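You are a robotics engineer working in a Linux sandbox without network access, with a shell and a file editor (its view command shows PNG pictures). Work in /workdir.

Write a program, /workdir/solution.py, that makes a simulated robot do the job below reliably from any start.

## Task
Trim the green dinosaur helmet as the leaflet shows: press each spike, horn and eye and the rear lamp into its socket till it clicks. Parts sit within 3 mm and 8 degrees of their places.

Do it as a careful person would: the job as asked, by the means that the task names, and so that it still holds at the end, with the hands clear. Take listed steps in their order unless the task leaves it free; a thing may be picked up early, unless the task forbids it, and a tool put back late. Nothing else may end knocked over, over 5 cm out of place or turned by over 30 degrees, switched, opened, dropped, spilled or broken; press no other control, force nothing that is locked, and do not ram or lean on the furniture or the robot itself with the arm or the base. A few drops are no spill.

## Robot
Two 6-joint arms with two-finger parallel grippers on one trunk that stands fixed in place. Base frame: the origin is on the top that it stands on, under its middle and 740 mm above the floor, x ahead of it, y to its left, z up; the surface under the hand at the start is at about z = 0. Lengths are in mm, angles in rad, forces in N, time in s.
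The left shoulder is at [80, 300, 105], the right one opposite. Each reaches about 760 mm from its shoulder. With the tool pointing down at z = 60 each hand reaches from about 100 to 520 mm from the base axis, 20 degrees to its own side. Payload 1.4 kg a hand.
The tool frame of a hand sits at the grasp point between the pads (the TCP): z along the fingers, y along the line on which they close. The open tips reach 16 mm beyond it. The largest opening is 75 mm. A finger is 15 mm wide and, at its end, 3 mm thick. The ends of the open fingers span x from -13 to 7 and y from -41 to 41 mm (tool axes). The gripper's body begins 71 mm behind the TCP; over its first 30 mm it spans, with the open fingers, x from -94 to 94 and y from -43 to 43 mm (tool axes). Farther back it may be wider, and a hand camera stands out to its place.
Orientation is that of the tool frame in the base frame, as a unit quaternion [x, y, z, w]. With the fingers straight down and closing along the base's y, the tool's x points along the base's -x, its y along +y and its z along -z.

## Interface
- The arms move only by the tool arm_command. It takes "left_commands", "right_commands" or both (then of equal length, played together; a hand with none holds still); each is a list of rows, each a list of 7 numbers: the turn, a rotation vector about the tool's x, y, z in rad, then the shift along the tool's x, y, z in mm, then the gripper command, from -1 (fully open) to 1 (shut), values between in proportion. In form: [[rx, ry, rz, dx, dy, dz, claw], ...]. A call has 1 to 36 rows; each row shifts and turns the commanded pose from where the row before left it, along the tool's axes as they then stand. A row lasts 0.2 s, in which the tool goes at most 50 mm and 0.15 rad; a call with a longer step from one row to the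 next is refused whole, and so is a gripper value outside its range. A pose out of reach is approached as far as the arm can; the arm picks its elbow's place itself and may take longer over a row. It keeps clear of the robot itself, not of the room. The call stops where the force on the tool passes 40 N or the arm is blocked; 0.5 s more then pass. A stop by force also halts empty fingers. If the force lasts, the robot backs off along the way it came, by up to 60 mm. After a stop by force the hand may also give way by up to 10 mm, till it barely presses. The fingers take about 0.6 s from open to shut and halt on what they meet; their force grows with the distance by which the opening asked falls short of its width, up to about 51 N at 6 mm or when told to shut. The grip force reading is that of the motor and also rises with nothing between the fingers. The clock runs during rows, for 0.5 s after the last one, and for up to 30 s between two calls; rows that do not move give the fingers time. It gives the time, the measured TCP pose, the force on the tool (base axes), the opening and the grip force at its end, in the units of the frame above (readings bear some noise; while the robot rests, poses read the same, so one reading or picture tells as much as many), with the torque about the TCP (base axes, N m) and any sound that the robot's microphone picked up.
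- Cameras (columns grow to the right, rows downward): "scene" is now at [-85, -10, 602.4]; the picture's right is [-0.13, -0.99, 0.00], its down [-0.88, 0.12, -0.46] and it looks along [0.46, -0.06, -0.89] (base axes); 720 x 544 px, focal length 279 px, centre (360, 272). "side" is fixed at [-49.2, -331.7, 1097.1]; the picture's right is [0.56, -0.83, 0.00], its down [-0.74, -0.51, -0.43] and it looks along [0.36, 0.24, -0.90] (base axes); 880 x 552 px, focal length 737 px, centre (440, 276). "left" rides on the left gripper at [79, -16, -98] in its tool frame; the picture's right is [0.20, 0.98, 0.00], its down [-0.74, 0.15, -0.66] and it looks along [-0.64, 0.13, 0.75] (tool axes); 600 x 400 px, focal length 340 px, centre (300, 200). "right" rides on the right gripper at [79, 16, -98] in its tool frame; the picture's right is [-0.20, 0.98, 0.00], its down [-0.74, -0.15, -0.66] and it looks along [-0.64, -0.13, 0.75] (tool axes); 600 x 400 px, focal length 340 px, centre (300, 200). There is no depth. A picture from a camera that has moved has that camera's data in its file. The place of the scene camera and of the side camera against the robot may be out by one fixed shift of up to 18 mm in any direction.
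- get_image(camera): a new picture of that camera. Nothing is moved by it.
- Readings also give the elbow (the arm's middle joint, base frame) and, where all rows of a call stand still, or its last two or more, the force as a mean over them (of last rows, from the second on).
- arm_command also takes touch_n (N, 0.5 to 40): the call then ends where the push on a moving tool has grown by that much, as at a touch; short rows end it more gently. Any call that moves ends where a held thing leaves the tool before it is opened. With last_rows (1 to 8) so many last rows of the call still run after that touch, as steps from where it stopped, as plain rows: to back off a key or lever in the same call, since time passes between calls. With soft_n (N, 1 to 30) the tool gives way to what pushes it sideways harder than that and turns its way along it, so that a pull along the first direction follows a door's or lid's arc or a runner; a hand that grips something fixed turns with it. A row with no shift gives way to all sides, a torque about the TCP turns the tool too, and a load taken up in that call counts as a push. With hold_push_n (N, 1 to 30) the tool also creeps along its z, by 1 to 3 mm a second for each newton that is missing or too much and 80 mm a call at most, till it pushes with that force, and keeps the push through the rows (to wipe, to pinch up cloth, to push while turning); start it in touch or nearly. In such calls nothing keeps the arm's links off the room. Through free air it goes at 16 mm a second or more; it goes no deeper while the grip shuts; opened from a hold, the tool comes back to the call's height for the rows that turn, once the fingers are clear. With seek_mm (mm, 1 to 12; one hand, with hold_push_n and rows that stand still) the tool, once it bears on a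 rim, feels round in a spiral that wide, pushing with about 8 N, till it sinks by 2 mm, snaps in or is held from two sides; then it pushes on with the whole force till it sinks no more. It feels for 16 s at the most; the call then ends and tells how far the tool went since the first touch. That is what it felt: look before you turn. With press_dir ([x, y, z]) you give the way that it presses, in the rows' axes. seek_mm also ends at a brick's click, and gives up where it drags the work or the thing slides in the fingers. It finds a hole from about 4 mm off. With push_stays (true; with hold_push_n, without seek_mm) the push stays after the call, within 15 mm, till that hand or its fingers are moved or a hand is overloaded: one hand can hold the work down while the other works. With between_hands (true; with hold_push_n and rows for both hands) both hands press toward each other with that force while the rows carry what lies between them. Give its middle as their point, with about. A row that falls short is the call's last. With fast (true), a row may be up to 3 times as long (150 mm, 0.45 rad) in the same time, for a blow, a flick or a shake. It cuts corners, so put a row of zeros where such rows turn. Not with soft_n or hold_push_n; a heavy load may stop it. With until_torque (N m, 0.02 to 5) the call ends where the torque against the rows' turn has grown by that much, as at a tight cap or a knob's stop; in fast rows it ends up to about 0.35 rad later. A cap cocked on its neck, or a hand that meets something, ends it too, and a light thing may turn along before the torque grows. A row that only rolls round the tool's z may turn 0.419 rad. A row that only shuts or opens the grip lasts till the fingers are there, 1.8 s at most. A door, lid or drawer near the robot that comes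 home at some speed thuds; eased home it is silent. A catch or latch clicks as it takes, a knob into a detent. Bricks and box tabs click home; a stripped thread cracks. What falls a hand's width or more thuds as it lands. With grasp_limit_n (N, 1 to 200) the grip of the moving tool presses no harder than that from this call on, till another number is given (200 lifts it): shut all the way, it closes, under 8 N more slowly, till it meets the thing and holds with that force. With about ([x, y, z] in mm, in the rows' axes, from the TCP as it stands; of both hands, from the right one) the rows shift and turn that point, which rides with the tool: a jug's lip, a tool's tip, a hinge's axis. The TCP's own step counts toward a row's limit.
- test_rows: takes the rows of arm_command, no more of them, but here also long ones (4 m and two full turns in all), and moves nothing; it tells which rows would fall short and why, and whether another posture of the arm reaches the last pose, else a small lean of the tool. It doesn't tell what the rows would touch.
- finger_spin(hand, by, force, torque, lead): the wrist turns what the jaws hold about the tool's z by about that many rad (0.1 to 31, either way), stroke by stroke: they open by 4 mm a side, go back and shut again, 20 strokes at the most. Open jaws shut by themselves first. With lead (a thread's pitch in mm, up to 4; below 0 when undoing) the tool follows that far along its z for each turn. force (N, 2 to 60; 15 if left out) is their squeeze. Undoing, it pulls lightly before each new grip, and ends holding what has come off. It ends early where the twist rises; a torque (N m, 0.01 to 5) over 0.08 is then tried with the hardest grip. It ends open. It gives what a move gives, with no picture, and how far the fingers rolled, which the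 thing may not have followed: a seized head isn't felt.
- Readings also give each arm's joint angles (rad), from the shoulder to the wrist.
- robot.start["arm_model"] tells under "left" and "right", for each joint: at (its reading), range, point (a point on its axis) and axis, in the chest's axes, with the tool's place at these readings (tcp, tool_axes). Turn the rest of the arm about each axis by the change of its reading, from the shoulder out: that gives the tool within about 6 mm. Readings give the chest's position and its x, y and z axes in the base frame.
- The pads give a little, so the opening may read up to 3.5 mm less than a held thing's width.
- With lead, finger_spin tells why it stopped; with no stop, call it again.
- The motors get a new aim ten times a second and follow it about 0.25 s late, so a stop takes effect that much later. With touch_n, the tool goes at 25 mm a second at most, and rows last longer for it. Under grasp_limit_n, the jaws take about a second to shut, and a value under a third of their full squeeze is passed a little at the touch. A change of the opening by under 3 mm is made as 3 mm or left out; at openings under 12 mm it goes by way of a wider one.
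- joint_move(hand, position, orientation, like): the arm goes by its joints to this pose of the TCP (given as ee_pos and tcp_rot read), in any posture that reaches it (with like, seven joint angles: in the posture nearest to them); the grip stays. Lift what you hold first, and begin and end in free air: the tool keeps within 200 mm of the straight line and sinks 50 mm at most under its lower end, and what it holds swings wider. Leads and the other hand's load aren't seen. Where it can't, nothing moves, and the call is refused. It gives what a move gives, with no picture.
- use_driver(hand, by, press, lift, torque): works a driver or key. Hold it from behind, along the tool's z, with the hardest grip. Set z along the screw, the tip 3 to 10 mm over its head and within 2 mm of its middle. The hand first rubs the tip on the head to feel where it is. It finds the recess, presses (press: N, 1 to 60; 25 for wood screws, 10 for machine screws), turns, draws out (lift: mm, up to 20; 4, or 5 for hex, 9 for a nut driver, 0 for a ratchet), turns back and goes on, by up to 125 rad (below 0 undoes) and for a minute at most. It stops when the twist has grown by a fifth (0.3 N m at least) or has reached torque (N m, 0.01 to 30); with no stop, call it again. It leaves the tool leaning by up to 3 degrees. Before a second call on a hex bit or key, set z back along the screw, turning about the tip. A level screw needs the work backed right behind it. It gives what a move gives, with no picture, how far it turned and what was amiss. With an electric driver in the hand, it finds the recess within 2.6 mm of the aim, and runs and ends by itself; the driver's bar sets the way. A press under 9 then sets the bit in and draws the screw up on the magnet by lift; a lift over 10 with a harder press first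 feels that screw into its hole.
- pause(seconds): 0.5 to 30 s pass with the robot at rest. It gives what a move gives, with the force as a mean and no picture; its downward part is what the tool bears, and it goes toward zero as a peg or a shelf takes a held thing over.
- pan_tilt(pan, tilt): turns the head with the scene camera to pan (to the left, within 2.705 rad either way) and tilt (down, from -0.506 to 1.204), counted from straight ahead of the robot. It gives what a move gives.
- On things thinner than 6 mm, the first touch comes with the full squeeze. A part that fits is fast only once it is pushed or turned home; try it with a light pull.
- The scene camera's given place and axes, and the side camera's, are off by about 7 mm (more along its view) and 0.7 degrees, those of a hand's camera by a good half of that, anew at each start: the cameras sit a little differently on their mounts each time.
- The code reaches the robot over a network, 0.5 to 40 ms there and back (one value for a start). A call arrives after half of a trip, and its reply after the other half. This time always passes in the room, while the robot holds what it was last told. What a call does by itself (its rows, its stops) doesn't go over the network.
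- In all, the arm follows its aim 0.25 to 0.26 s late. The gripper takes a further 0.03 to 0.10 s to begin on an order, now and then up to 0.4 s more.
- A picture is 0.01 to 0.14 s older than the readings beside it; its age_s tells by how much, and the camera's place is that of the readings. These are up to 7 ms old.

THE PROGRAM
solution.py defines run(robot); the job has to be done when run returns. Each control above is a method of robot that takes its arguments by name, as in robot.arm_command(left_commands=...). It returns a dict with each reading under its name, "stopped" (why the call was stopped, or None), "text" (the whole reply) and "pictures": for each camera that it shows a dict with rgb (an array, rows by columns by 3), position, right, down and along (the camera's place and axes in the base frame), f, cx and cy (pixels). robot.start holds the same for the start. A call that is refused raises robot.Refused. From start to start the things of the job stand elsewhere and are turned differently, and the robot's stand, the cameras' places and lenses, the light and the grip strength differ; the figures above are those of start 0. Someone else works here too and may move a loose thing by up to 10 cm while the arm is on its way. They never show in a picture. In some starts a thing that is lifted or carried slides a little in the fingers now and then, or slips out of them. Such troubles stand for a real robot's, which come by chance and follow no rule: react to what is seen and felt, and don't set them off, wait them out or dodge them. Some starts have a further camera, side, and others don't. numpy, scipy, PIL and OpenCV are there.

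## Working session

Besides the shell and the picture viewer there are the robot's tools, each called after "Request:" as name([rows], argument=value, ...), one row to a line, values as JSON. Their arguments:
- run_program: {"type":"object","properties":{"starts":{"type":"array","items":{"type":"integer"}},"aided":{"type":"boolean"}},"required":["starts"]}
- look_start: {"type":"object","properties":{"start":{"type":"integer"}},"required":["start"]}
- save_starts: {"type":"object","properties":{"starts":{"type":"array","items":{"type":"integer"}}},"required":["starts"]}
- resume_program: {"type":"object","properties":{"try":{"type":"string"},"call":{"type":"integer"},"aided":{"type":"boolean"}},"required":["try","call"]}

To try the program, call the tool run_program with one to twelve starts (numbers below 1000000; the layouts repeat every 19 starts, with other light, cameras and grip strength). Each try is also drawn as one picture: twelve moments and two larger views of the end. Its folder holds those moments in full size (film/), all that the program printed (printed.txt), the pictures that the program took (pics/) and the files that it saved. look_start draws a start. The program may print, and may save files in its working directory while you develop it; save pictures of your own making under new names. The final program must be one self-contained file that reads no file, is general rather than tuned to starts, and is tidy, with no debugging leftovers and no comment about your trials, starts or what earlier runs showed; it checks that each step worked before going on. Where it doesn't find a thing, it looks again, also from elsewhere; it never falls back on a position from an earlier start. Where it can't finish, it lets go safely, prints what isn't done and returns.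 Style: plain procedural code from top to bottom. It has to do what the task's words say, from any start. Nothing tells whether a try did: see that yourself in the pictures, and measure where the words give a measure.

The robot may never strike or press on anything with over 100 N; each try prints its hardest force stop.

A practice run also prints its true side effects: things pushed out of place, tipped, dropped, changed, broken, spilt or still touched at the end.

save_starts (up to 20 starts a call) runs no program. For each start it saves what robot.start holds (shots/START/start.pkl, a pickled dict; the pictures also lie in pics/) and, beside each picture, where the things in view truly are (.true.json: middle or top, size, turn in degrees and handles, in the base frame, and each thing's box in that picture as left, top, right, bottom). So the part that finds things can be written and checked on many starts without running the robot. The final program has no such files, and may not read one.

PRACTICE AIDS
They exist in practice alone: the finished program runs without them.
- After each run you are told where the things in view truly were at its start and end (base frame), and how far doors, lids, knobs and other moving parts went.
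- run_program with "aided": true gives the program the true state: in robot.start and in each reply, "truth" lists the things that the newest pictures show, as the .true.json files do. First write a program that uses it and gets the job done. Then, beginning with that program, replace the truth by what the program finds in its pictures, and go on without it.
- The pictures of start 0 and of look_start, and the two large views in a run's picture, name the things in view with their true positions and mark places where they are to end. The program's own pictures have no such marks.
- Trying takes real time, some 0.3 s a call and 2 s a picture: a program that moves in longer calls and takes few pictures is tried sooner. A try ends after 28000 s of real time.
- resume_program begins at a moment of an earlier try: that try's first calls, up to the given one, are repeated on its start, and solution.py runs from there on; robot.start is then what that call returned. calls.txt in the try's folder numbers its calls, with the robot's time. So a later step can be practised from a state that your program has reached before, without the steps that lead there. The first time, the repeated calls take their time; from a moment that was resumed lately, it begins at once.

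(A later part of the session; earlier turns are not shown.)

```bash
cd /workdir; mkdir -p v; python3 -c "
import cv2
im=cv2.imread('shots/0/pics/000_side.png')
a=cv2.resize(im[60:380,545:880],None,fx=3,fy=3,interpolation=cv2.INTER_CUBIC)
cv2.imwrite('v/a.png',a)
a=cv2.resize(im[190:420,355:590],None,fx=4,fy=4,interpolation=cv2.INTER_CUBIC)
cv2.imwrite('v/b.png',a)
"; ls; cat shots/0/pics/000_right.true.json
```

```text
pics
runs
shots
start0
v
{"time_s": 0.0, "things": [{"name": "small spike", "centre": [209.0, 52.0, 6.0], "size": [12.0, 28.0, 37.0], "yaw": -146.0, "tilt": 90, "foot_top_z": [0.0, 12.0]}, {"name": "medium spike", "centre": [483.0, -426.0, 6.0], "size": [12.0, 28.0, 44.0], "yaw": -139.0, "tilt": 90, "foot_top_z": [0.0, 12.0], "box": [300, 237, 345, 263]}, {"name": "tall spike", "centre": [408.0, 80.0, 33.0], "size": [12.0, 28.0, 52.0], "yaw": -90.0, "tilt": 0, "foot_top_z": [7.0, 59.0]}, {"name": "tall spike", "centre": [333.0, -460.0, 33.0], "size": [12.0, 28.0, 52.0], "yaw": -90.0, "tilt": 0, "foot_top_z": [7.0, 59.0], "box": [228, 114, 259, 175]}, {"name": "medium spike", "centre": [229.0, 168.0, 6.0], "size": [12.0, 28.0, 44.0], "yaw": -156.0, "tilt": 90, "foot_top_z": [0.0, 12.0]}, {"name": "small spike", "centre": [349.0, -539.0, 6.0], "size": [12.0, 28.0, 37.0], "yaw": -91.0, "tilt": 90, "foot_top_z": [0.0, 12.0], "box": [130, 139, 173, 178]}, {"name": "dinosaur horn", "centre": [351.0, 320.0, 25.0], "size": [19.0, 19.0, 50.0], "yaw": -135.0, "tilt": 0, "foot_top_z": [0.0, 50.0]}, {"name": "dinosaur horn", "centre": [396.0, -596.0, 9.0], "size": [19.0, 19.0, 50.0], "yaw": 42.0, "tilt": 90, "foot_top_z": [-4.0, 23.0], "box": [98, 196, 130, 234]}, {"name": "dinosaur eye", "centre": [460.0, 160.0, 16.0], "size": [27.0, 27.0, 31.0], "yaw": -68.0, "tilt":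 0, "foot_top_z": [0.0, 31.0]}, {"name": "dinosaur eye", "centre": [198.0, -202.0, 16.0], "size": [27.0, 27.0, 31.0], "yaw": 125.0, "tilt": 0, "foot_top_z": [0.0, 31.0]}, {"name": "rear lamp", "centre": [585.0, 2.0, 15.0], "size": [42.0, 22.0, 29.0], "yaw": -62.0, "tilt": 0, "foot_top_z": [0.0, 29.0]}, {"name": "dinosaur helmet", "centre": [370.0, -120.0, 78.0], "size": [191.0, 235.0, 126.0], "yaw": -90.0, "tilt": 0, "foot_top_z": [15.0, 141.0], "box": [591, 138, 600, 204]}, {"name": "leaflet", "centre": [643.0, -367.0, 133.0], "size": [420.0, 193.0, 265.0], "yaw": -96.0, "tilt": 0, "foot_top_z": [0.0, 265.0], "box": [219, 264, 600, 400]}]}
```

View /workdir/v/a.png

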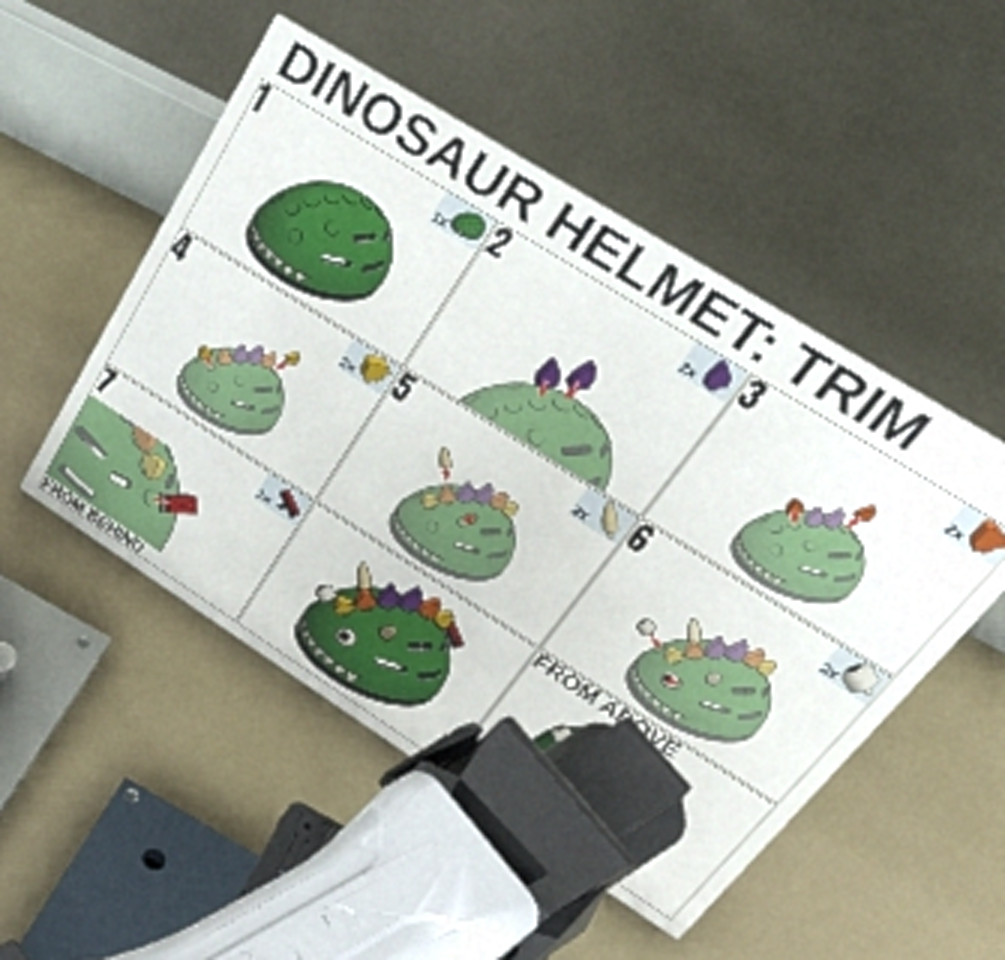

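View /workdir/v/b.png

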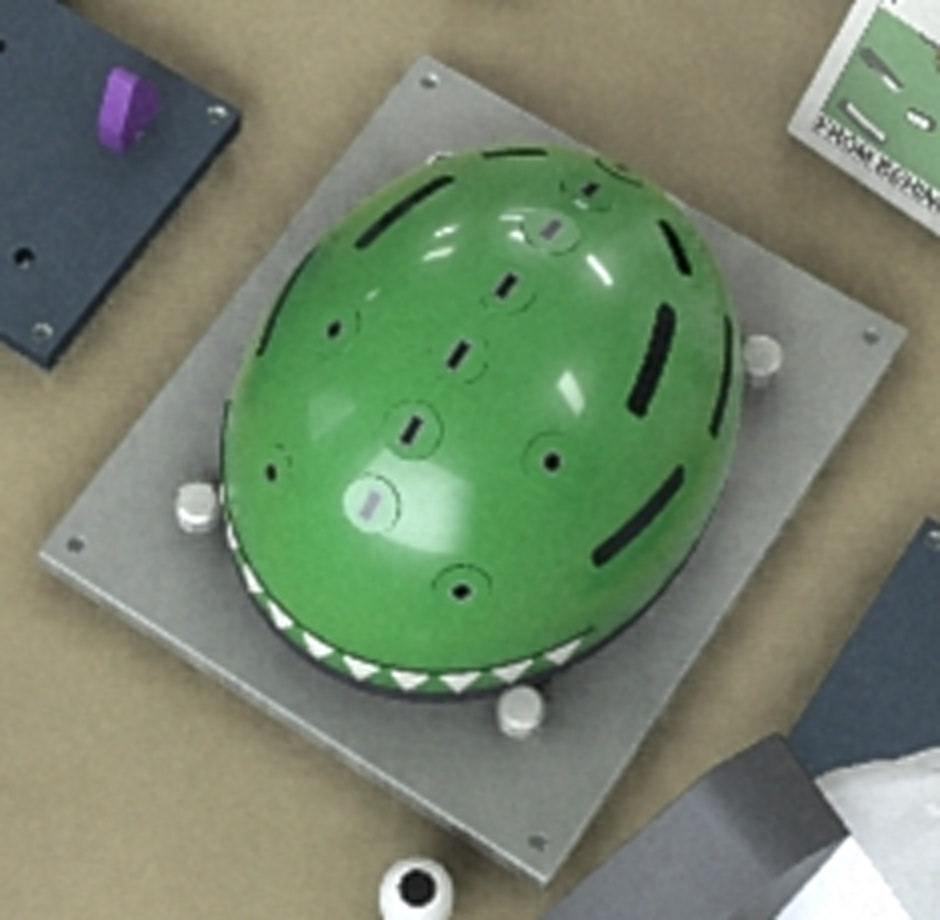

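View /workdir/runs/002_start17/pics/000_side.png

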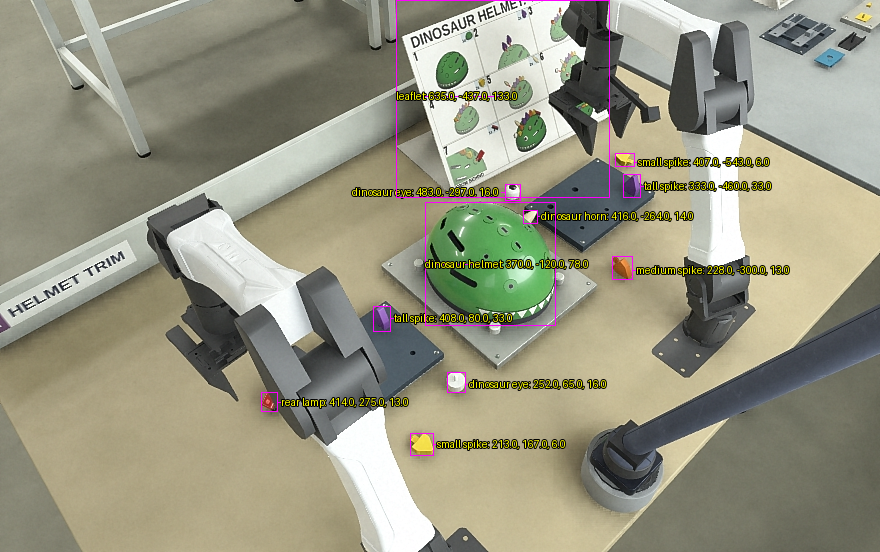

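```bash
cd /workdir; python3 -c "
import cv2,numpy as np,json
ims=[]
for s in range(19):
    im=cv2.imread(f'shots/{s}/pics/000_scene.png')
    T=json.load(open(f'shots/{s}/pics/000_scene.true.json'))['things']
    b=[t for t in T if t['name']=='leaflet'][0]['box']
    ims.append(cv2.resize(im[max(0,b[1]):b[3],b[0]:b[2]],(380,280),interpolation=cv2.INTER_CUBIC))
ims.append(ims[0]*0)
cv2.imwrite('v/a.png',np.vstack([np.hstack(ims[i*5:i*5+5]) for i in range(4)]))
ims=[cv2.resize(cv2.imread(f'shots/{s}/pics/000_scene.png'),None,fx=.8,fy=.8,interpolation=cv2.INTER_AREA) for s in (1,2,3,6,7,8,10,14,15)]
cv2.imwrite('v/b.png',np.vstack([np.hstack(ims[i*3:i*3+3]) for i in range(3)]))
"
```

```text
(no output)
```

View /workdir/v/a.png

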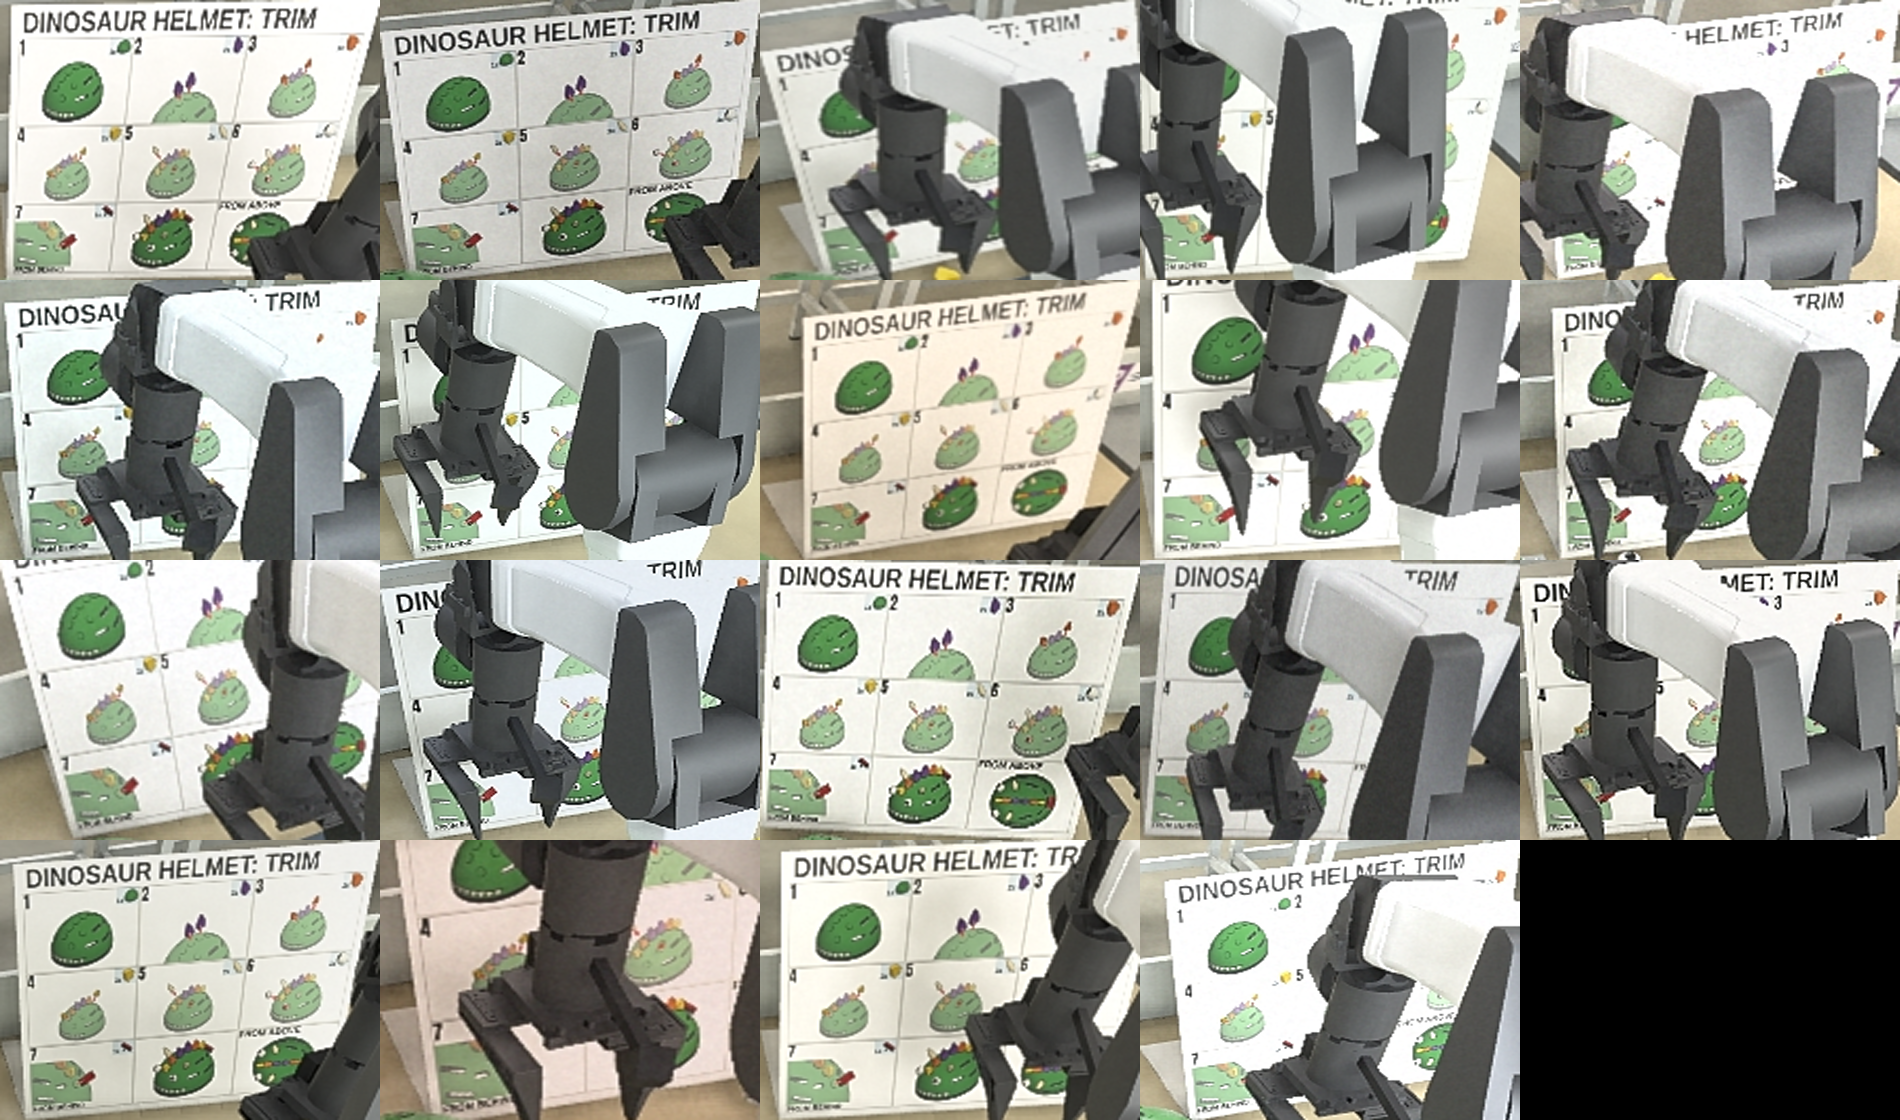

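View /workdir/v/b.png

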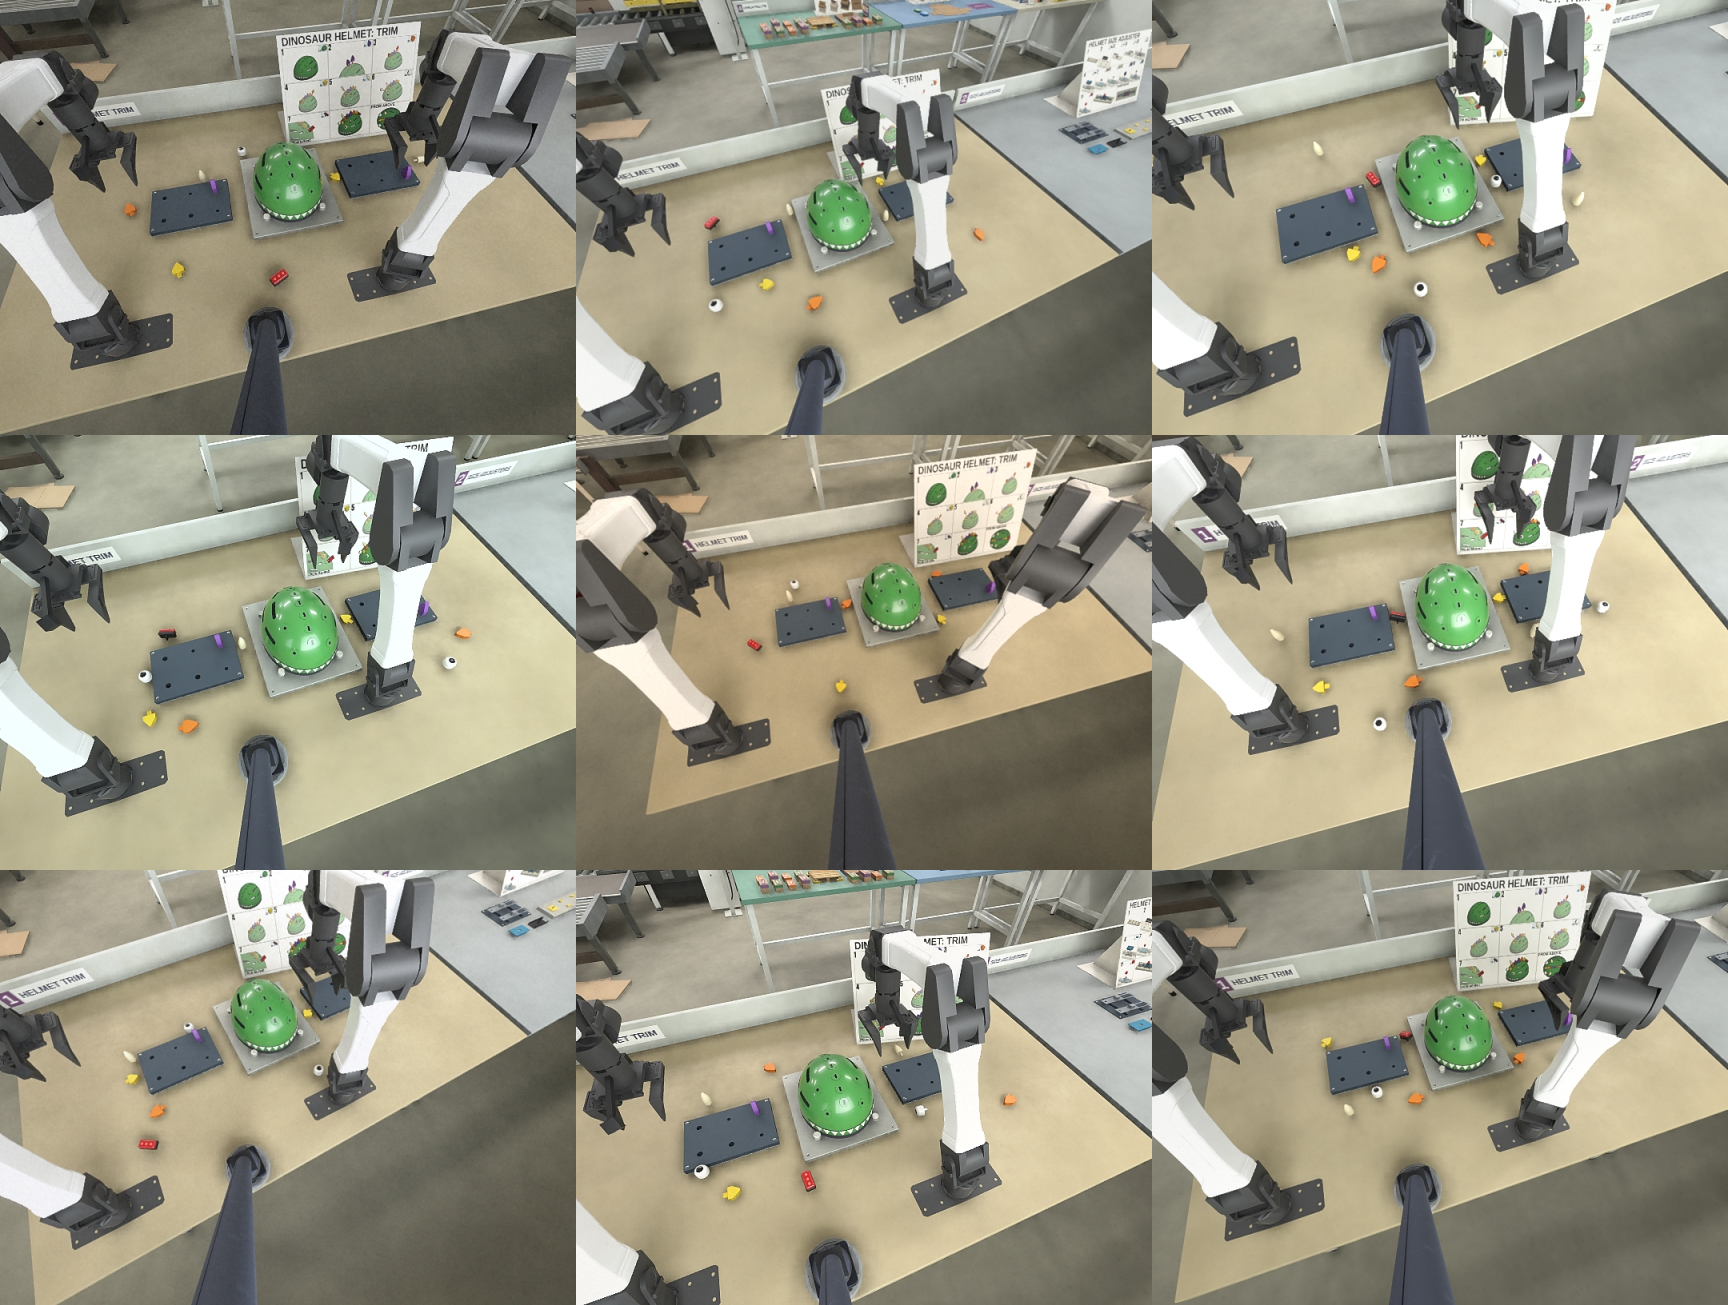

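```bash
cd /workdir; cat > /tmp/k.py <<'E'
import pickle,numpy as np
from scipy.spatial.transform import Rotation as Rot
np.set_printoptions(precision=2,suppress=True,linewidth=160)
for s in (0,1,5,7):
  d=pickle.load(open(f'shots/{s}/start.pkl','rb'))
  for h in ('left','right'):
    m=d['arm_model'][h]
    P=np.array(m['point']);A=np.array(m['axis']);at=np.array(m['at'])
    # bring to reference posture
    ref=np.array([0,0,0,np.pi/2,np.pi/2,np.pi/2,0])
    R=np.eye(3);t=np.zeros(3)
    out=[]
    for i in range(7):
        if i==2: continue
        out.append((R@P[i]+t,R@A[i]))
        a=A[i]/np.linalg.norm(A[i])
        Ri=Rot.from_rotvec(a*(ref[i]-at[i])).as_matrix()
        t=R@(P[i]-Ri@P[i])+t;R=R@Ri
    print(s,h,[ (p+[0,0,105]).round(1).tolist() for p,a in out],(R@m['tcp']+t+[0,0,105]))
    if s==0: print([a.round(3).tolist() for p,a in out],(R@np.array(m['tool_axes']).T).round(3).tolist())
  print({c:(p['f'],p['cx'],p['cy'],p['position']) for c,p in d['pictures'].items()})
  for h in ('left','right'):
    R=Rot.from_quat(d[h+'_tcp_rot']).as_matrix();p=d['pictures'][h]
    print(h,R.T@(p['position']-d[h+'_ee_pos']),(R.T@np.array([p['right'],p['down'],p['along']]).T).T.round(3).tolist())
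E
python3 /tmp/k.py
```

```text
0 left [[60.0, 300.0, 64.1], [80.0, 300.0, 105.0], [80.0, 300.0, 369.0], [325.0, 300.0, 429.0], [364.5, 300.0, 355.1], [324.9, 300.1, 319.7]] [280.98 299.97 188.73]
[[0.0, 0.0, -1.0], [-0.0, 1.0, 0.0], [-0.0, 1.0, -0.0], [-0.0, 1.0, -0.0], [1.0, 0.0, 0.0], [0.0, 0.0, 1.0]] [[-1.0, 0.0, -0.0], [0.0, 1.0, -0.0], [-0.0, 0.0, -1.0]]
0 right [[60.0, -300.0, 64.1], [80.0, -300.0, 105.0], [80.0, -299.9, 369.0], [325.0, -300.0, 429.1], [364.5, -300.0, 355.0], [325.0, -300.0, 319.8]] [ 280.98 -300.03  188.78]
[[0.0, 0.0, 1.0], [-0.0, 1.0, 0.0], [-0.0, 1.0, 0.0], [-0.0, 1.0, 0.0], [-1.0, -0.0, -0.0], [0.0, 0.0, -1.0]] [[-1.0, -0.0, 0.0], [-0.0, 1.0, 0.0], [-0.0, 0.0, -1.0]]
{'scene': (279.0, 360.0, 272.0, array([-85. , -10. , 602.4])), 'right': (339.8, 300.0, 200.0, array([ 223.5, -403.6,  217. ])), 'left': (339.8, 300.0, 200.0, array([320.7, 280.5, 214.3])), 'side': (736.8, 440.0, 276.0, array([ -49.2, -331.7, 1097.1]))}
left [ 78.21 -15.44 -98.14] [[0.205, 0.979, 0.0], [-0.738, 0.154, -0.657], [-0.643, 0.134, 0.754]]
right [ 78.17  16.72 -98.04] [[-0.201, 0.98, -0.0], [-0.739, -0.152, -0.657], [-0.643, -0.132, 0.754]]
1 left [[60.0, 300.0, 64.1], [80.0, 300.0, 105.0], [80.0, 300.0, 369.1], [324.9, 300.0, 429.0], [364.5, 300.0, 355.0], [325.0, 300.0, 319.7]] [280.96 300.04 188.73]
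1 right [[60.0, -300.0, 64.1], [80.0, -300.0, 105.0], [80.0, -300.0, 369.0], [325.1, -300.0, 429.0], [364.5, -300.0, 355.0], [325.0, -300.0, 319.7]] [ 281.03 -299.97  188.74]
{'scene': (325.9, 360.0, 272.0, array([-78.5, -19.6, 609.8])), 'right': (339.8, 300.0, 200.0, array([ 218.2, -411.9,  216.3])), 'left': (339.8, 300.0, 200.0, array([320.8, 280.2, 210.7])), 'side': (758.3, 440.0, 276.0, array([-307.4,  575.5,  503.7]))}
left [ 78.31 -15.74 -98.27] [[0.203, 0.979, -0.0], [-0.738, 0.153, -0.657], [-0.644, 0.134, 0.754]]
right [ 78.3   17.72 -98.02] [[-0.203, 0.979, 0.0], [-0.739, -0.153, -0.656], [-0.643, -0.134, 0.754]]
5 left [[60.0, 300.0, 64.1], [80.0, 300.0, 105.0], [80.0, 300.0, 369.1], [325.0, 299.9, 429.0], [364.5, 300.0, 355.1], [325.0, 300.0, 319.7]] [281.01 299.98 188.72]
5 right [[60.0, -300.0, 64.1], [80.0, -300.0, 105.0], [80.0, -299.9, 369.0], [325.0, -299.9, 429.0], [364.5, -300.0, 355.0], [325.0, -300.0, 319.7]] [ 281.03 -299.97  188.71]
{'scene': (329.8, 360.0, 272.0, array([-71.2, -21.1, 617.9])), 'right': (339.8, 300.0, 200.0, array([ 321.3, -279.4,  219.2])), 'left': (339.8, 300.0, 200.0, array([319.5, 279.8, 211.4])), 'side': (711.4, 440.0, 276.0, array([-110.6, -933.9,  496.2]))}
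left [ 79.21 -15.73 -97.99] [[0.204, 0.979, 0.001], [-0.74, 0.155, -0.654], [-0.641, 0.133, 0.756]]
right [ 79.44  16.78 -97.78] [[-0.202, 0.979, 0.003], [-0.74, -0.151, -0.656], [-0.642, -0.134, 0.755]]
7 left [[60.0, 300.0, 64.1], [80.0, 300.0, 105.0], [80.0, 300.0, 369.1], [325.0, 300.0, 429.0], [364.5, 300.0, 355.1], [325.0, 300.0, 319.8]] [280.98 300.03 188.71]
7 right [[60.0, -300.0, 64.1], [80.0, -300.0, 105.0], [80.0, -300.0, 369.0], [325.0, -300.0, 429.0], [364.5, -300.0, 355.0], [325.0, -300.0, 319.7]] [ 281.06 -299.99  188.69]
{'scene': (281.9, 360.0, 272.0, array([-86.4, -19.7, 602.9])), 'right': (339.8, 300.0, 200.0, array([ 129.5, -513.3,  215.3])), 'left': (339.8, 300.0, 200.0, array([320.6, 278.9, 216.1])), 'side': (758.3, 440.0, 276.0, array([-332.9,  362.1,  876.9]))}
left [ 78.04 -16.84 -97.95] [[0.204, 0.979, -0.002], [-0.737, 0.153, -0.658], [-0.644, 0.135, 0.753]]
right [ 77.85  15.71 -97.91] [[-0.203, 0.979, -0.0], [-0.737, -0.153, -0.658], [-0.644, -0.133, 0.753]]
```

```bash
mkdir -p /workdir/dev && cd /workdir/dev && cat > kin.py <<'E'
import time
import numpy as np
import cv2
from scipy.spatial.transform import Rotation

SIDE = {'left': 1.0, 'right': -1.0}
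Q_LOW = np.array([-2.583, -1.536, 0.035, -1.536, 0.035, -2.059])
Q_HIGH = np.array([3.019, 2.059, 3.054, 1.536, 3.107, 2.059])
UPPER, FORE, FORE_BEND = 264.0, np.hypot(245.0, 60.0), np.arctan2(60.0, 245.0)
WRIST, TCP_FROM_WRIST = 74.0, np.array([44.0, 0.0, 166.3])
DOWN = np.diag([-1.0, 1.0, -1.0])
EX, EY, EZ = np.eye(3)


def unit(v):
    v = np.asarray(v, float)
    return v / max(np.linalg.norm(v), 1e-12)


def rot(v):
    return cv2.Rodrigues(np.asarray(v, float).reshape(3, 1))[0]


def rotvec(R):
    return Rotation.from_matrix(R).as_rotvec()


def pose(R=np.eye(3), p=(0, 0, 0)):
    T = np.eye(4)
    T[:3, :3] = R
    T[:3, 3] = p
    return T


def inv(T):
    return pose(T[:3, :3].T, -T[:3, :3].T @ T[:3, 3])


def apply(T, pts):
    return np.asarray(pts, float) @ T[:3, :3].T + T[:3, 3]


def fk(hand, q, links=False):
    s = SIDE[hand]
    Rz = rot(EZ * -s * q[0])
    shoulder = np.array([60.0, 300.0 * s, 105.0]) + Rz @ (20.0, 0, 0)
    elbow = shoulder + Rz @ (UPPER * np.sin(q[1]), 0, UPPER * np.cos(q[1]))
    a = q[1] + q[2] - FORE_BEND
    bend = elbow + Rz @ (FORE * np.sin(a), 0, FORE * np.cos(a))
    R = Rz @ rot(EY * (q[1] + q[2] + q[3] - np.pi))
    wrist = bend - WRIST * R[:, 2]
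    R = R @ rot(EX * s * (q[4] - np.pi / 2)) @ rot(EZ * s * q[5]) @ DOWN
    T = pose(R, wrist + R @ TCP_FROM_WRIST)
    return (T, np.array([shoulder, elbow, bend, wrist])) if links else T


def ik(hand, T):
    """Joint angles for a tool pose (elbow up), or None if it lies beyond the arm's length."""
    s = SIDE[hand]
    R = T[:3, :3]
    w = T[:3, 3] - R @ TCP_FROM_WRIST - (60.0, 300.0 * s, 105.0)
    az = np.arctan2(w[1], w[0])
    Rz = rot(EZ * az)
    z = Rz.T @ R[:, 2]
    pitch = np.arctan2(z[0], z[2])
    if pitch < -0.3:
        pitch += 2 * np.pi
    r = np.hypot(w[0], w[1]) - 20.0 - WRIST * np.sin(pitch)
    h = w[2] - WRIST * np.cos(pitch)
    c = (r * r + h * h - UPPER ** 2 - FORE ** 2) / (2 * UPPER * FORE)
    if abs(c) > 1:
        return None
    e = np.arccos(c)
    q1 = np.arctan2(r, h) - np.arctan2(FORE * np.sin(e), UPPER + FORE * np.cos(e))
    q2 = e + FORE_BEND
    lean = np.arcsin(np.clip(z[1], -1, 1))
    M = (Rz @ rot(EY * (pitch - np.pi)) @ rot(EX * lean)).T @ R @ DOWN
    return np.array([-s * az, q1, q2, pitch - q1 - q2, np.pi / 2 + s * lean, s * np.arctan2(M[1, 0], M[0, 0])])


def joint_margin(q):
    return -1.0 if q is None else float(np.minimum(q - Q_LOW, Q_HIGH - q).min())


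def tool_pose(reply, hand):
    return pose(Rotation.from_quat(reply[hand + '_tcp_rot']).as_matrix(), reply[hand + '_ee_pos'])


def joints(reply, hand):
    return np.delete(np.array(reply[hand + '_joint angles'], float), 2)


def cam_pose(pic):
    R = np.array([pic['right'], pic['down'], pic['along']], float).T
    u, _, vt = np.linalg.svd(R)
    return pose(u @ vt, pic['position'])


def mount(hand):
    s = SIDE[hand]
    R = np.array([[0.2035 * s, 0.979, 0.0], [-0.738, 0.1535 * s, -0.657], [-0.6435, 0.134 * s, 0.754]]).T
    u, _, vt = np.linalg.svd(R)
    return pose(u @ vt, (78.6, -16.3 * s, -98.0))
E
cat > /tmp/t.py <<'E'
import sys;sys.path.insert(0,'/workdir/dev')
from kin import *
import pickle
np.set_printoptions(precision=3,suppress=True,linewidth=160)
for s in (0,7):
  d=pickle.load(open(f'/workdir/shots/{s}/start.pkl','rb'))
  for h in SIDE:
    q=joints(d,h);T=tool_pose(d,h)
    print(q,ik(h,T),fk(h,q)[:3,3],T[:3,3],rotvec(fk(h,q)[:3,:3].T@T[:3,:3]))
rng=np.random.default_rng(0)
for h in SIDE:
  e=[]
  for i in range(1000):
    q=np.array([0,.4,1.3,.6,1.57,0])+rng.uniform(-1,1,6)*[1,.5,.6,.8,1.2,2]
    e.append(abs(ik(h,fk(h,q))-q).max())
  print(np.sort(e)[-5:])
E
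python3 /tmp/t.py
cat > exp1.py <<'E'

import pickle, os
np.set_printoptions(precision=1, suppress=True, linewidth=200)
LOG = []
def jm(robot, hand, T):
    q = ik(hand, T)
    assert joint_margin(q) > 0, q
    t = time.time()
    r = robot.joint_move(hand=hand, position=T[:3, 3].tolist(), orientation=Rotation.from_matrix(T[:3, :3]).as_quat().tolist(), like=np.insert(q, 2, 0).tolist())
    print('jm', round(time.time() - t, 2), r['time'], r['stopped'], 'err', np.array(r[hand + '_ee_pos']) - T[:3, 3], np.degrees(joints(r, hand) - q), r[hand + '_contact_force'])
    return r
def snap(robot, cam, tag):
    t = time.time()
    r = robot.get_image(camera=cam)
    print('img', round(time.time() - t, 2), list(r.keys()) if not LOG else '')
    LOG.append((tag, cam, r))
    return r
def run(robot):
    H = np.array([370., -120, 0])
    r = robot.arm_command(right_commands=[[0, 0, 0, 0, 0, -40, -1]] * 4, left_commands=[[0, 0, 0, 0, 0, -40, -1]] * 4)
    print(r['text']); print(list(r['pictures']))
    r = robot.arm_command(right_commands=[[0, 0, 0, 0, 0, 0, -1]])
    print(r['right_ee_pos'], r['time'])
    r = robot.arm_command(right_commands=[[0, 0, 0, 0, 0, 0, -1]])
    print(r['right_ee_pos'], r['time'])
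    for ax in range(3):
        for sg in (1, -1):
            for k in range(5):
                row = [0, 0, 0, 0, 0, 0, -1]; row[3 + ax] = 2 * sg
                t = time.time()
                r = robot.arm_command(right_commands=[row])
                print(ax, sg, r['right_ee_pos'], r['right_contact_force'], r['right_joint angles'], r['time'], round(time.time() - t, 2))
    r = snap(robot, 'scene', 's')
    print(r['text'])
    for p, yaw, pitch in [((330, -120, 210), 0, 0), ((400, -120, 190), 0, 0), ((370, -170, 190), 1.3, 0), ((290, -120, 170), 0, -.4), ((330, -200, 170), 0.9, -.3)]:
        T = pose(rot(EZ * yaw) @ rot(EY * pitch) @ DOWN, p)
        if joint_margin(ik('right', T)) < 0.01:
            print('no', p, ik('right', T)); continue
        r = jm(robot, 'right', T)
        snap(robot, 'right', 'h')
    print(r['text'])
    pickle.dump(LOG, open('log.pkl', 'wb'))
E
cat kin.py exp1.py > ../solution.py; python3 -c "
from kin import *
for p, yaw, pitch in [((330, -120, 210), 0, 0), ((400, -120, 190), 0, 0), ((370, -170, 190), 1.3, 0), ((290, -120, 170), 0, -.4), ((330, -200, 170), 0.9, -.3)]:
        T = pose(rot(EZ * yaw) @ rot(EY * pitch) @ DOWN, p);print(ik('right',T))
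for z in (100,150,200,250,300,350):
  print(z,[None if (q:=ik('right',pose(DOWN,(x,-300,z)))) is None else round(q[3],2) for x in (150,200,250,300,350,400,450,500,550)])
"
```

```text
[0.009 0.442 1.326 1.388 1.562 0.01 ] [0.009 0.443 1.325 1.39  1.563 0.01 ] [397.447 295.06  114.833] [397.3 295.3 114.8] [-0.001  0.002 -0.001]
[-0.403  0.147  1.693  1.304  1.571 -0.393] [-0.402  0.146  1.693  1.304  1.572 -0.392] [ 301.36  -421.255  118.633] [ 301.3 -421.1  118.8] [ 0.001 -0.     0.   ]
[0.01  0.443 1.319 1.398 1.56  0.009] [0.01  0.444 1.317 1.399 1.561 0.008] [396.649 294.442 116.427] [396.9 294.6 116.6] [-0.001 -0.001  0.001]
[-0.878  0.108  1.745  1.297  1.569 -0.867] [-0.878  0.109  1.744  1.299  1.57  -0.868] [ 206.853 -528.975  116.751] [ 206.6 -529.   116.8] [-0.     0.002 -0.001]
[0. 0. 0. 0. 0.]
[0. 0. 0. 0. 0.]
[0.52051692 0.44433676 0.92883565 1.76842025 1.57079633 0.52051692]
None
[ 0.49185699  0.41822021  1.05302239  1.67035005  1.57079633 -0.80814301]
[ 0.71870444 -0.06710193  1.70910626  1.19150152  1.83008904  0.67822158]
[ 0.34162171 -0.01967096  1.65327427  1.25141868  1.41357946 -0.53805712]
100 [np.float64(1.37), np.float64(1.28), np.float64(1.23), np.float64(1.22), np.float64(1.25), np.float64(1.32), np.float64(1.44), None, None]
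150 [np.float64(1.56), np.float64(1.47), np.float64(1.43), np.float64(1.42), np.float64(1.45), np.float64(1.52), np.float64(1.7), None, None]
200 [np.float64(1.73), np.float64(1.66), np.float64(1.62), np.float64(1.62), np.float64(1.66), np.float64(1.78), None, None, None]
250 [np.float64(1.92), np.float64(1.86), np.float64(1.83), np.float64(1.85), np.float64(1.94), None, None, None, None]
300 [np.float64(2.12), np.float64(2.08), np.float64(2.09), np.float64(2.19), None, None, None, None, None]
350 [np.float64(2.4), np.float64(2.45), None, None, None, None, None, None, None]
```

```bash
cd /workdir/dev && cat > xutil.py <<'E'

import pickle, os
np.set_printoptions(precision=1, suppress=True, linewidth=200)
LOG = []
def look_pose(hand, c, target, px=(300, 110)):
    d = unit(np.asarray(target, float) - c)
    v = unit([(px[0] - 300) / 340, (px[1] - 200) / 340, 1])
    R0 = Rotation.align_vectors([d], [v])[0].as_matrix()
    best = None
    for a in np.arange(0, 6.28, .05):
        T = pose(rot(d * a) @ R0, c) @ inv(mount(hand))
        m = joint_margin(ik(hand, T))
        if best is None or m > best[0]:
            best = (m, T)
    return best
def jm(robot, hand, T):
    q = ik(hand, T)
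    assert joint_margin(q) > 0, q
    t = time.time()
    r = robot.joint_move(hand=hand, position=T[:3, 3].tolist(), orientation=Rotation.from_matrix(T[:3, :3]).as_quat().tolist(), like=np.insert(q, 2, 0).tolist())
    print('jm', round(time.time() - t, 2), r['time'], r['stopped'], 'err', np.array(r[hand + '_ee_pos']) - T[:3, 3], np.degrees(joints(r, hand) - q), r[hand + '_contact_force'])
    return r
def snap(robot, cam, tag):
    t = time.time()
    r = robot.get_image(camera=cam)
    print('img', round(time.time() - t, 2), list(r.keys()) if not LOG else '')
    LOG.append((tag, cam, r))
    return r
E
cat > exp1.py <<'E'
H = np.array([370., -120, 60])
VIEWS = [('right', (370, -120, 330), H), ('right', (260, -120, 300), H), ('right', (330, -250, 290), H), ('right', (450, -180, 300), H + (40, 0, 0)),
  ('left', (370, 20, 290), H), ('left', (460, 0, 280), H + (50, 0, 0)), ('left', (540, -20, 220), H + (80, 0, 0)), ('left', (260, -20, 290), H), ('left', (370, 140, 250), (370, 140, 0))]
def run(robot):
    r = robot.arm_command(right_commands=[[0, 0, 0, 0, 0, -20, -1]] * 2, left_commands=[[0, 0, 0, 0, 0, -20, -1]] * 2)
    print(r['text']); print(list(r['pictures']))
    r = robot.arm_command(right_commands=[[0, 0, 0, 0, 0, 0, -1]])
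    print(r['right_ee_pos'], r['time'])
    r = robot.arm_command(right_commands=[[0, 0, 0, 0, 0, 0, -1]])
    print(r['right_ee_pos'], r['time'])
    for ax in range(3):
        for sg in (1, -1):
            for k in range(5):
                row = [0, 0, 0, 0, 0, 0, -1]; row[3 + ax] = 2 * sg
                t = time.time()
                r = robot.arm_command(right_commands=[row])
                print(ax, sg, r['right_ee_pos'], r['right_contact_force'], r['right_joint angles'], r['time'], round(time.time() - t, 2))
    r = snap(robot, 'scene', 's')
    print(r['text'])
    for h in SIDE:
        jm(robot, h, pose(rot(EY * -.7) @ DOWN, (330, 330 * SIDE[h], 300)))
    last = 'right'
    for h, c, t in VIEWS:
        if h != last:
            jm(robot, last, pose(rot(EY * -.7) @ DOWN, (330, 330 * SIDE[last], 300)))
        last = h
        m, T = look_pose(h, c, t)
        if m > 0.02 and (T[2, 3] > 185 or T[1, 3] > 50):
            r = jm(robot, h, T)
            snap(robot, h, 'h')
    print(r['text'])
    pickle.dump(LOG, open('log.pkl', 'wb'))
E
cat kin.py xutil.py exp1.py > ../solution.py; cd ..; python3 -c "
from solution import *
for h,c,t in VIEWS:
    m,T=look_pose(h,c,t);print(round(m,2),T[:3,3],T[:3,2],ik(h,T))
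"
```

```text
0.23 [ 363.  -147.8  206.6] [ 0.1  0.4 -0.9] [0.1 0.  1.6 1.3 1.2 1.8]
0.58 [ 313.2 -148.6  188.6] [ 0.3  0.4 -0.8] [ 0.2 -0.3  2.   1.   1.2  1.5]
0.55 [ 339.4 -212.9  169.2] [ 0.3  0.8 -0.5] [-0.3 -0.1  2.2  1.   0.6  1.5]
0.24 [ 418.4 -176.1  177.4] [ 0.   0.6 -0.8] [-0.   0.3  1.6  1.3  0.9  1.8]
0.58 [382.7 -22.2 171.2] [-0.2 -0.8 -0.6] [0.4 0.5 1.4 0.9 0.6 1.4]
0.37 [446.3 -34.2 158.8] [-0.2 -0.8 -0.6] [0.4 0.8 1.  1.2 0.6 1.6]
0.14 [483.6 -54.1 111.8] [-0.3 -0.8 -0.5] [0.4 1.2 0.6 1.4 0.5 1.9]
0.74 [327.9 -43.1 185.6] [ 0.1 -0.7 -0.7] [0.6 0.2 1.6 0.8 1.1 1.3]
0.46 [366.  168.4 126.6] [ 0.1 -0.4 -0.9] [0.1 0.1 1.9 1.1 1.1 1.6]
```

```bash
cd /workdir/dev && sed -i 's/if m > 0.02 and .*/if m > 0.02:/' exp1.py && cat kin.py xutil.py exp1.py > ../solution.py
```

```text
(no output)
```

Request:
run_program(starts=[0], aided=true)

```text
start 0: the program ran to its end; ended at 38 s after 55 calls; force stops 0; side effects: none; picture: runs/003_start0/film.png
truly, at the start (base frame, mm): small spike middle [209.0, 52.0, 6.0], turned -146.0 degrees; medium spike middle [483.0, -426.0, 6.0], turned -139.0 degrees; tall spike middle [408.0, 80.0, 33.0], turned -90.0 degrees; tall spike middle [333.0, -460.0, 33.0], turned -90.0 degrees; medium spike middle [229.0, 168.0, 6.0], turned -156.0 degrees; small spike middle [349.0, -539.0, 6.0], turned -91.0 degrees; dinosaur horn middle [351.0, 320.0, 25.0], turned -135.0 degrees; dinosaur horn middle [396.0, -596.0, 9.0], turned 42.0 degrees; dinosaur eye middle [460.0, 160.0, 16.0], turned -68.0 degrees; dinosaur eye middle [198.0, -202.0, 16.0], turned 125.0 degrees; rear lamp middle [585.0, 2.0, 15.0], turned -62.0 degrees; dinosaur helmet middle [370.0, -120.0, 78.0], turned -90.0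 degrees; leaflet middle [643.0, -367.0, 133.0], turned -96.0 degrees
truly, at the end (base frame, mm): small spike middle [209.0, 52.0, 6.0], turned -146.0 degrees; medium spike middle [483.0, -426.0, 6.0], turned -139.0 degrees; tall spike middle [408.0, 80.0, 33.0], turned -90.0 degrees; tall spike middle [333.0, -460.0, 33.0], turned -90.0 degrees; medium spike middle [229.0, 168.0, 6.0], turned -156.0 degrees; small spike middle [349.0, -539.0, 6.0], turned -91.0 degrees; dinosaur horn middle [351.0, 320.0, 25.0], turned -135.0 degrees; dinosaur horn middle [396.0, -596.0, 9.0], turned 42.0 degrees; dinosaur eye middle [460.0, 160.0, 16.0], turned -68.0 degrees; dinosaur eye middle [198.0, -202.0, 16.0], turned 125.0 degrees; rear lamp middle [585.0, 2.0, 15.0], turned -62.0 degrees; dinosaur helmet middle [370.0, -120.0, 78.0], turned -90.0 degrees; leaflet middle [643.0, -367.0, 133.0], turned -96.0 degrees
71, -0.386] 20.1 0.43
2 -1 [300.9, -419.8, 151.2] [-0.4, 0.4, 0.0] [-0.4, 0.147, 0.0, 1.564, 1.433, 1.571, -0.386] 20.8 0.41
2 -1 [300.6, -419.9, 151.4] [-0.9, 0.2, -1.9] [-0.4, 0.147, 0.0, 1.564, 1.435, 1.571, -0.387] 21.5 0.42
2 -1 [301.1, -420.1, 153.7] [-1.0, 0.4, -1.1] [-0.4, 0.147, 0.0, 1.553, 1.44, 1.571, -0.387] 22.2 0.45
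2 -1 [301.0, -419.9, 155.6] [-0.7, 1.3, -1.0] [-0.4, 0.147, 0.0, 1.546, 1.447, 1.571, -0.387] 22.9 1.11
2 -1 [301.1, -420.0, 158.2] [-1.1, 0.4, 0.2] [-0.4, 0.147, 0.0, 1.534, 1.457, 1.571, -0.387] 23.6 0.42
img 1.02 ['stopped', 'text', 'taken', 'truth', 'pictures']
taken
jm 0.93 24.8 None err [-1.7 -0.9  2.1] [ 0.1 -0.3 -0.3  0.4  0.1  0.4] [0.7, -0.8, 0.4]
jm 0.62 25.8 None err [-1.4 -2.   1.3] [-0.2 -0.7  0.4 -0.4  0.3 -0.6] [0.1, -0.6, -0.8]
jm 1.04 27.2 None err [ 2.4 -2.4  5. ] [-0.3 -0.5 -0.5 -0.4  0.5 -0.7] [-1.2, 0.3, 0.8]
img 0.95 
jm 0.78 28.2 None err [ 1.4 -0.   3. ] [-0.2  0.2 -0.6  0.3 -0.3  0.5] [0.7, -0.1, 1.2]
img 0.83 
jm 1.16 29.2 None err [ 3.4 -1.2  2.9] [ 0.2 -0.5 -0.7 -0.6  0.7  0.6] [-0.9, 0.9, 0.9]
img 1.2 
jm 0.78 30.4 None err [-2.   0.1  1.3] [-0.1 -0.7  0.8 -0.5 -0.5 -0.1] [-1.9, 1.2, -1.2]
img 0.78 
jm 1.16 31.8 None err [ 2.3  1.8 -3.3] [ 0.2  0.4  0.4 -0.3 -0.4  0.2] [0.1, 0.9, -0.8]
jm 1.09 33.0 None err [-0.3  1.1 -4.5] [-0.  -0.1  0.8 -0.4  0.7 -0.1] [0.8, -0.1, -0.4]
img 0.89 
jm 0.7 34.0 None err [-1.9  0.1  1.1] [ 0.2 -0.9  1.  -0.9  0.6 -0.5] [-0.7, 1.0, -0.5]
img 0.8 
jm 0.89 35.1 None err [-1.1 -0.4  5. ] [ 0.2 -1.7  1.6 -1.4  0.9 -0.3] [-0.7, 0.4, -0.6]
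img 1.13 
jm 0.86 36.5 None err [ 0.3 -0.4  0.8] [-0.2  0.5 -0.7  0.7 -0.7  0.3] [1.3, -0.1, 0.4]
img 0.98 
jm 0.66 37.6 None err [ 3.5 -1.6  0.2] [ 0.2  0.7 -0.7 -0.4 -0.1 -0.4] [1.1, -1.2, 0.7]
img 0.74 
time: 37.6
left_ee_pos: [369.5, 166.8, 126.8]
left_tcp_rot: [-0.661, 0.714, -0.19, -0.129]
left_contact_force: [1.1, -1.2, 0.7]
left_moment: [0.02, -0.03, 0.01]
left_grip_width: 75.1
left_gripper_force: 0.1
left_joint angles: [0.068, 0.098, 0.0, 1.862, 1.073, 1.121, 1.587]
left_elbow: [105.9, 297.0, 368.1]
right_ee_pos: [332.3, -328.3, 297.1]
right_tcp_rot: [0.0, 0.941, 0.004, 0.34]
right_contact_force: [0.3, 0.2, -0.9]
right_moment: [0.0, 0.01, 0.04]
right_grip_width: 75.1
right_gripper_force: 0.1
right_joint angles: [-0.148, -0.258, 0.0, 1.433, 1.281, 1.468, -0.112]
right_elbow: [12.8, -292.7, 360.1]
chest position: [0.1, -0.1, 105.1]
chest axes: [[1.0, 0.0001, 0.0], [-0.0001, 1.0, 0.0], [0.0, 0.0, 1.0]]
head pan, tilt: [-0.133, 1.093]
```

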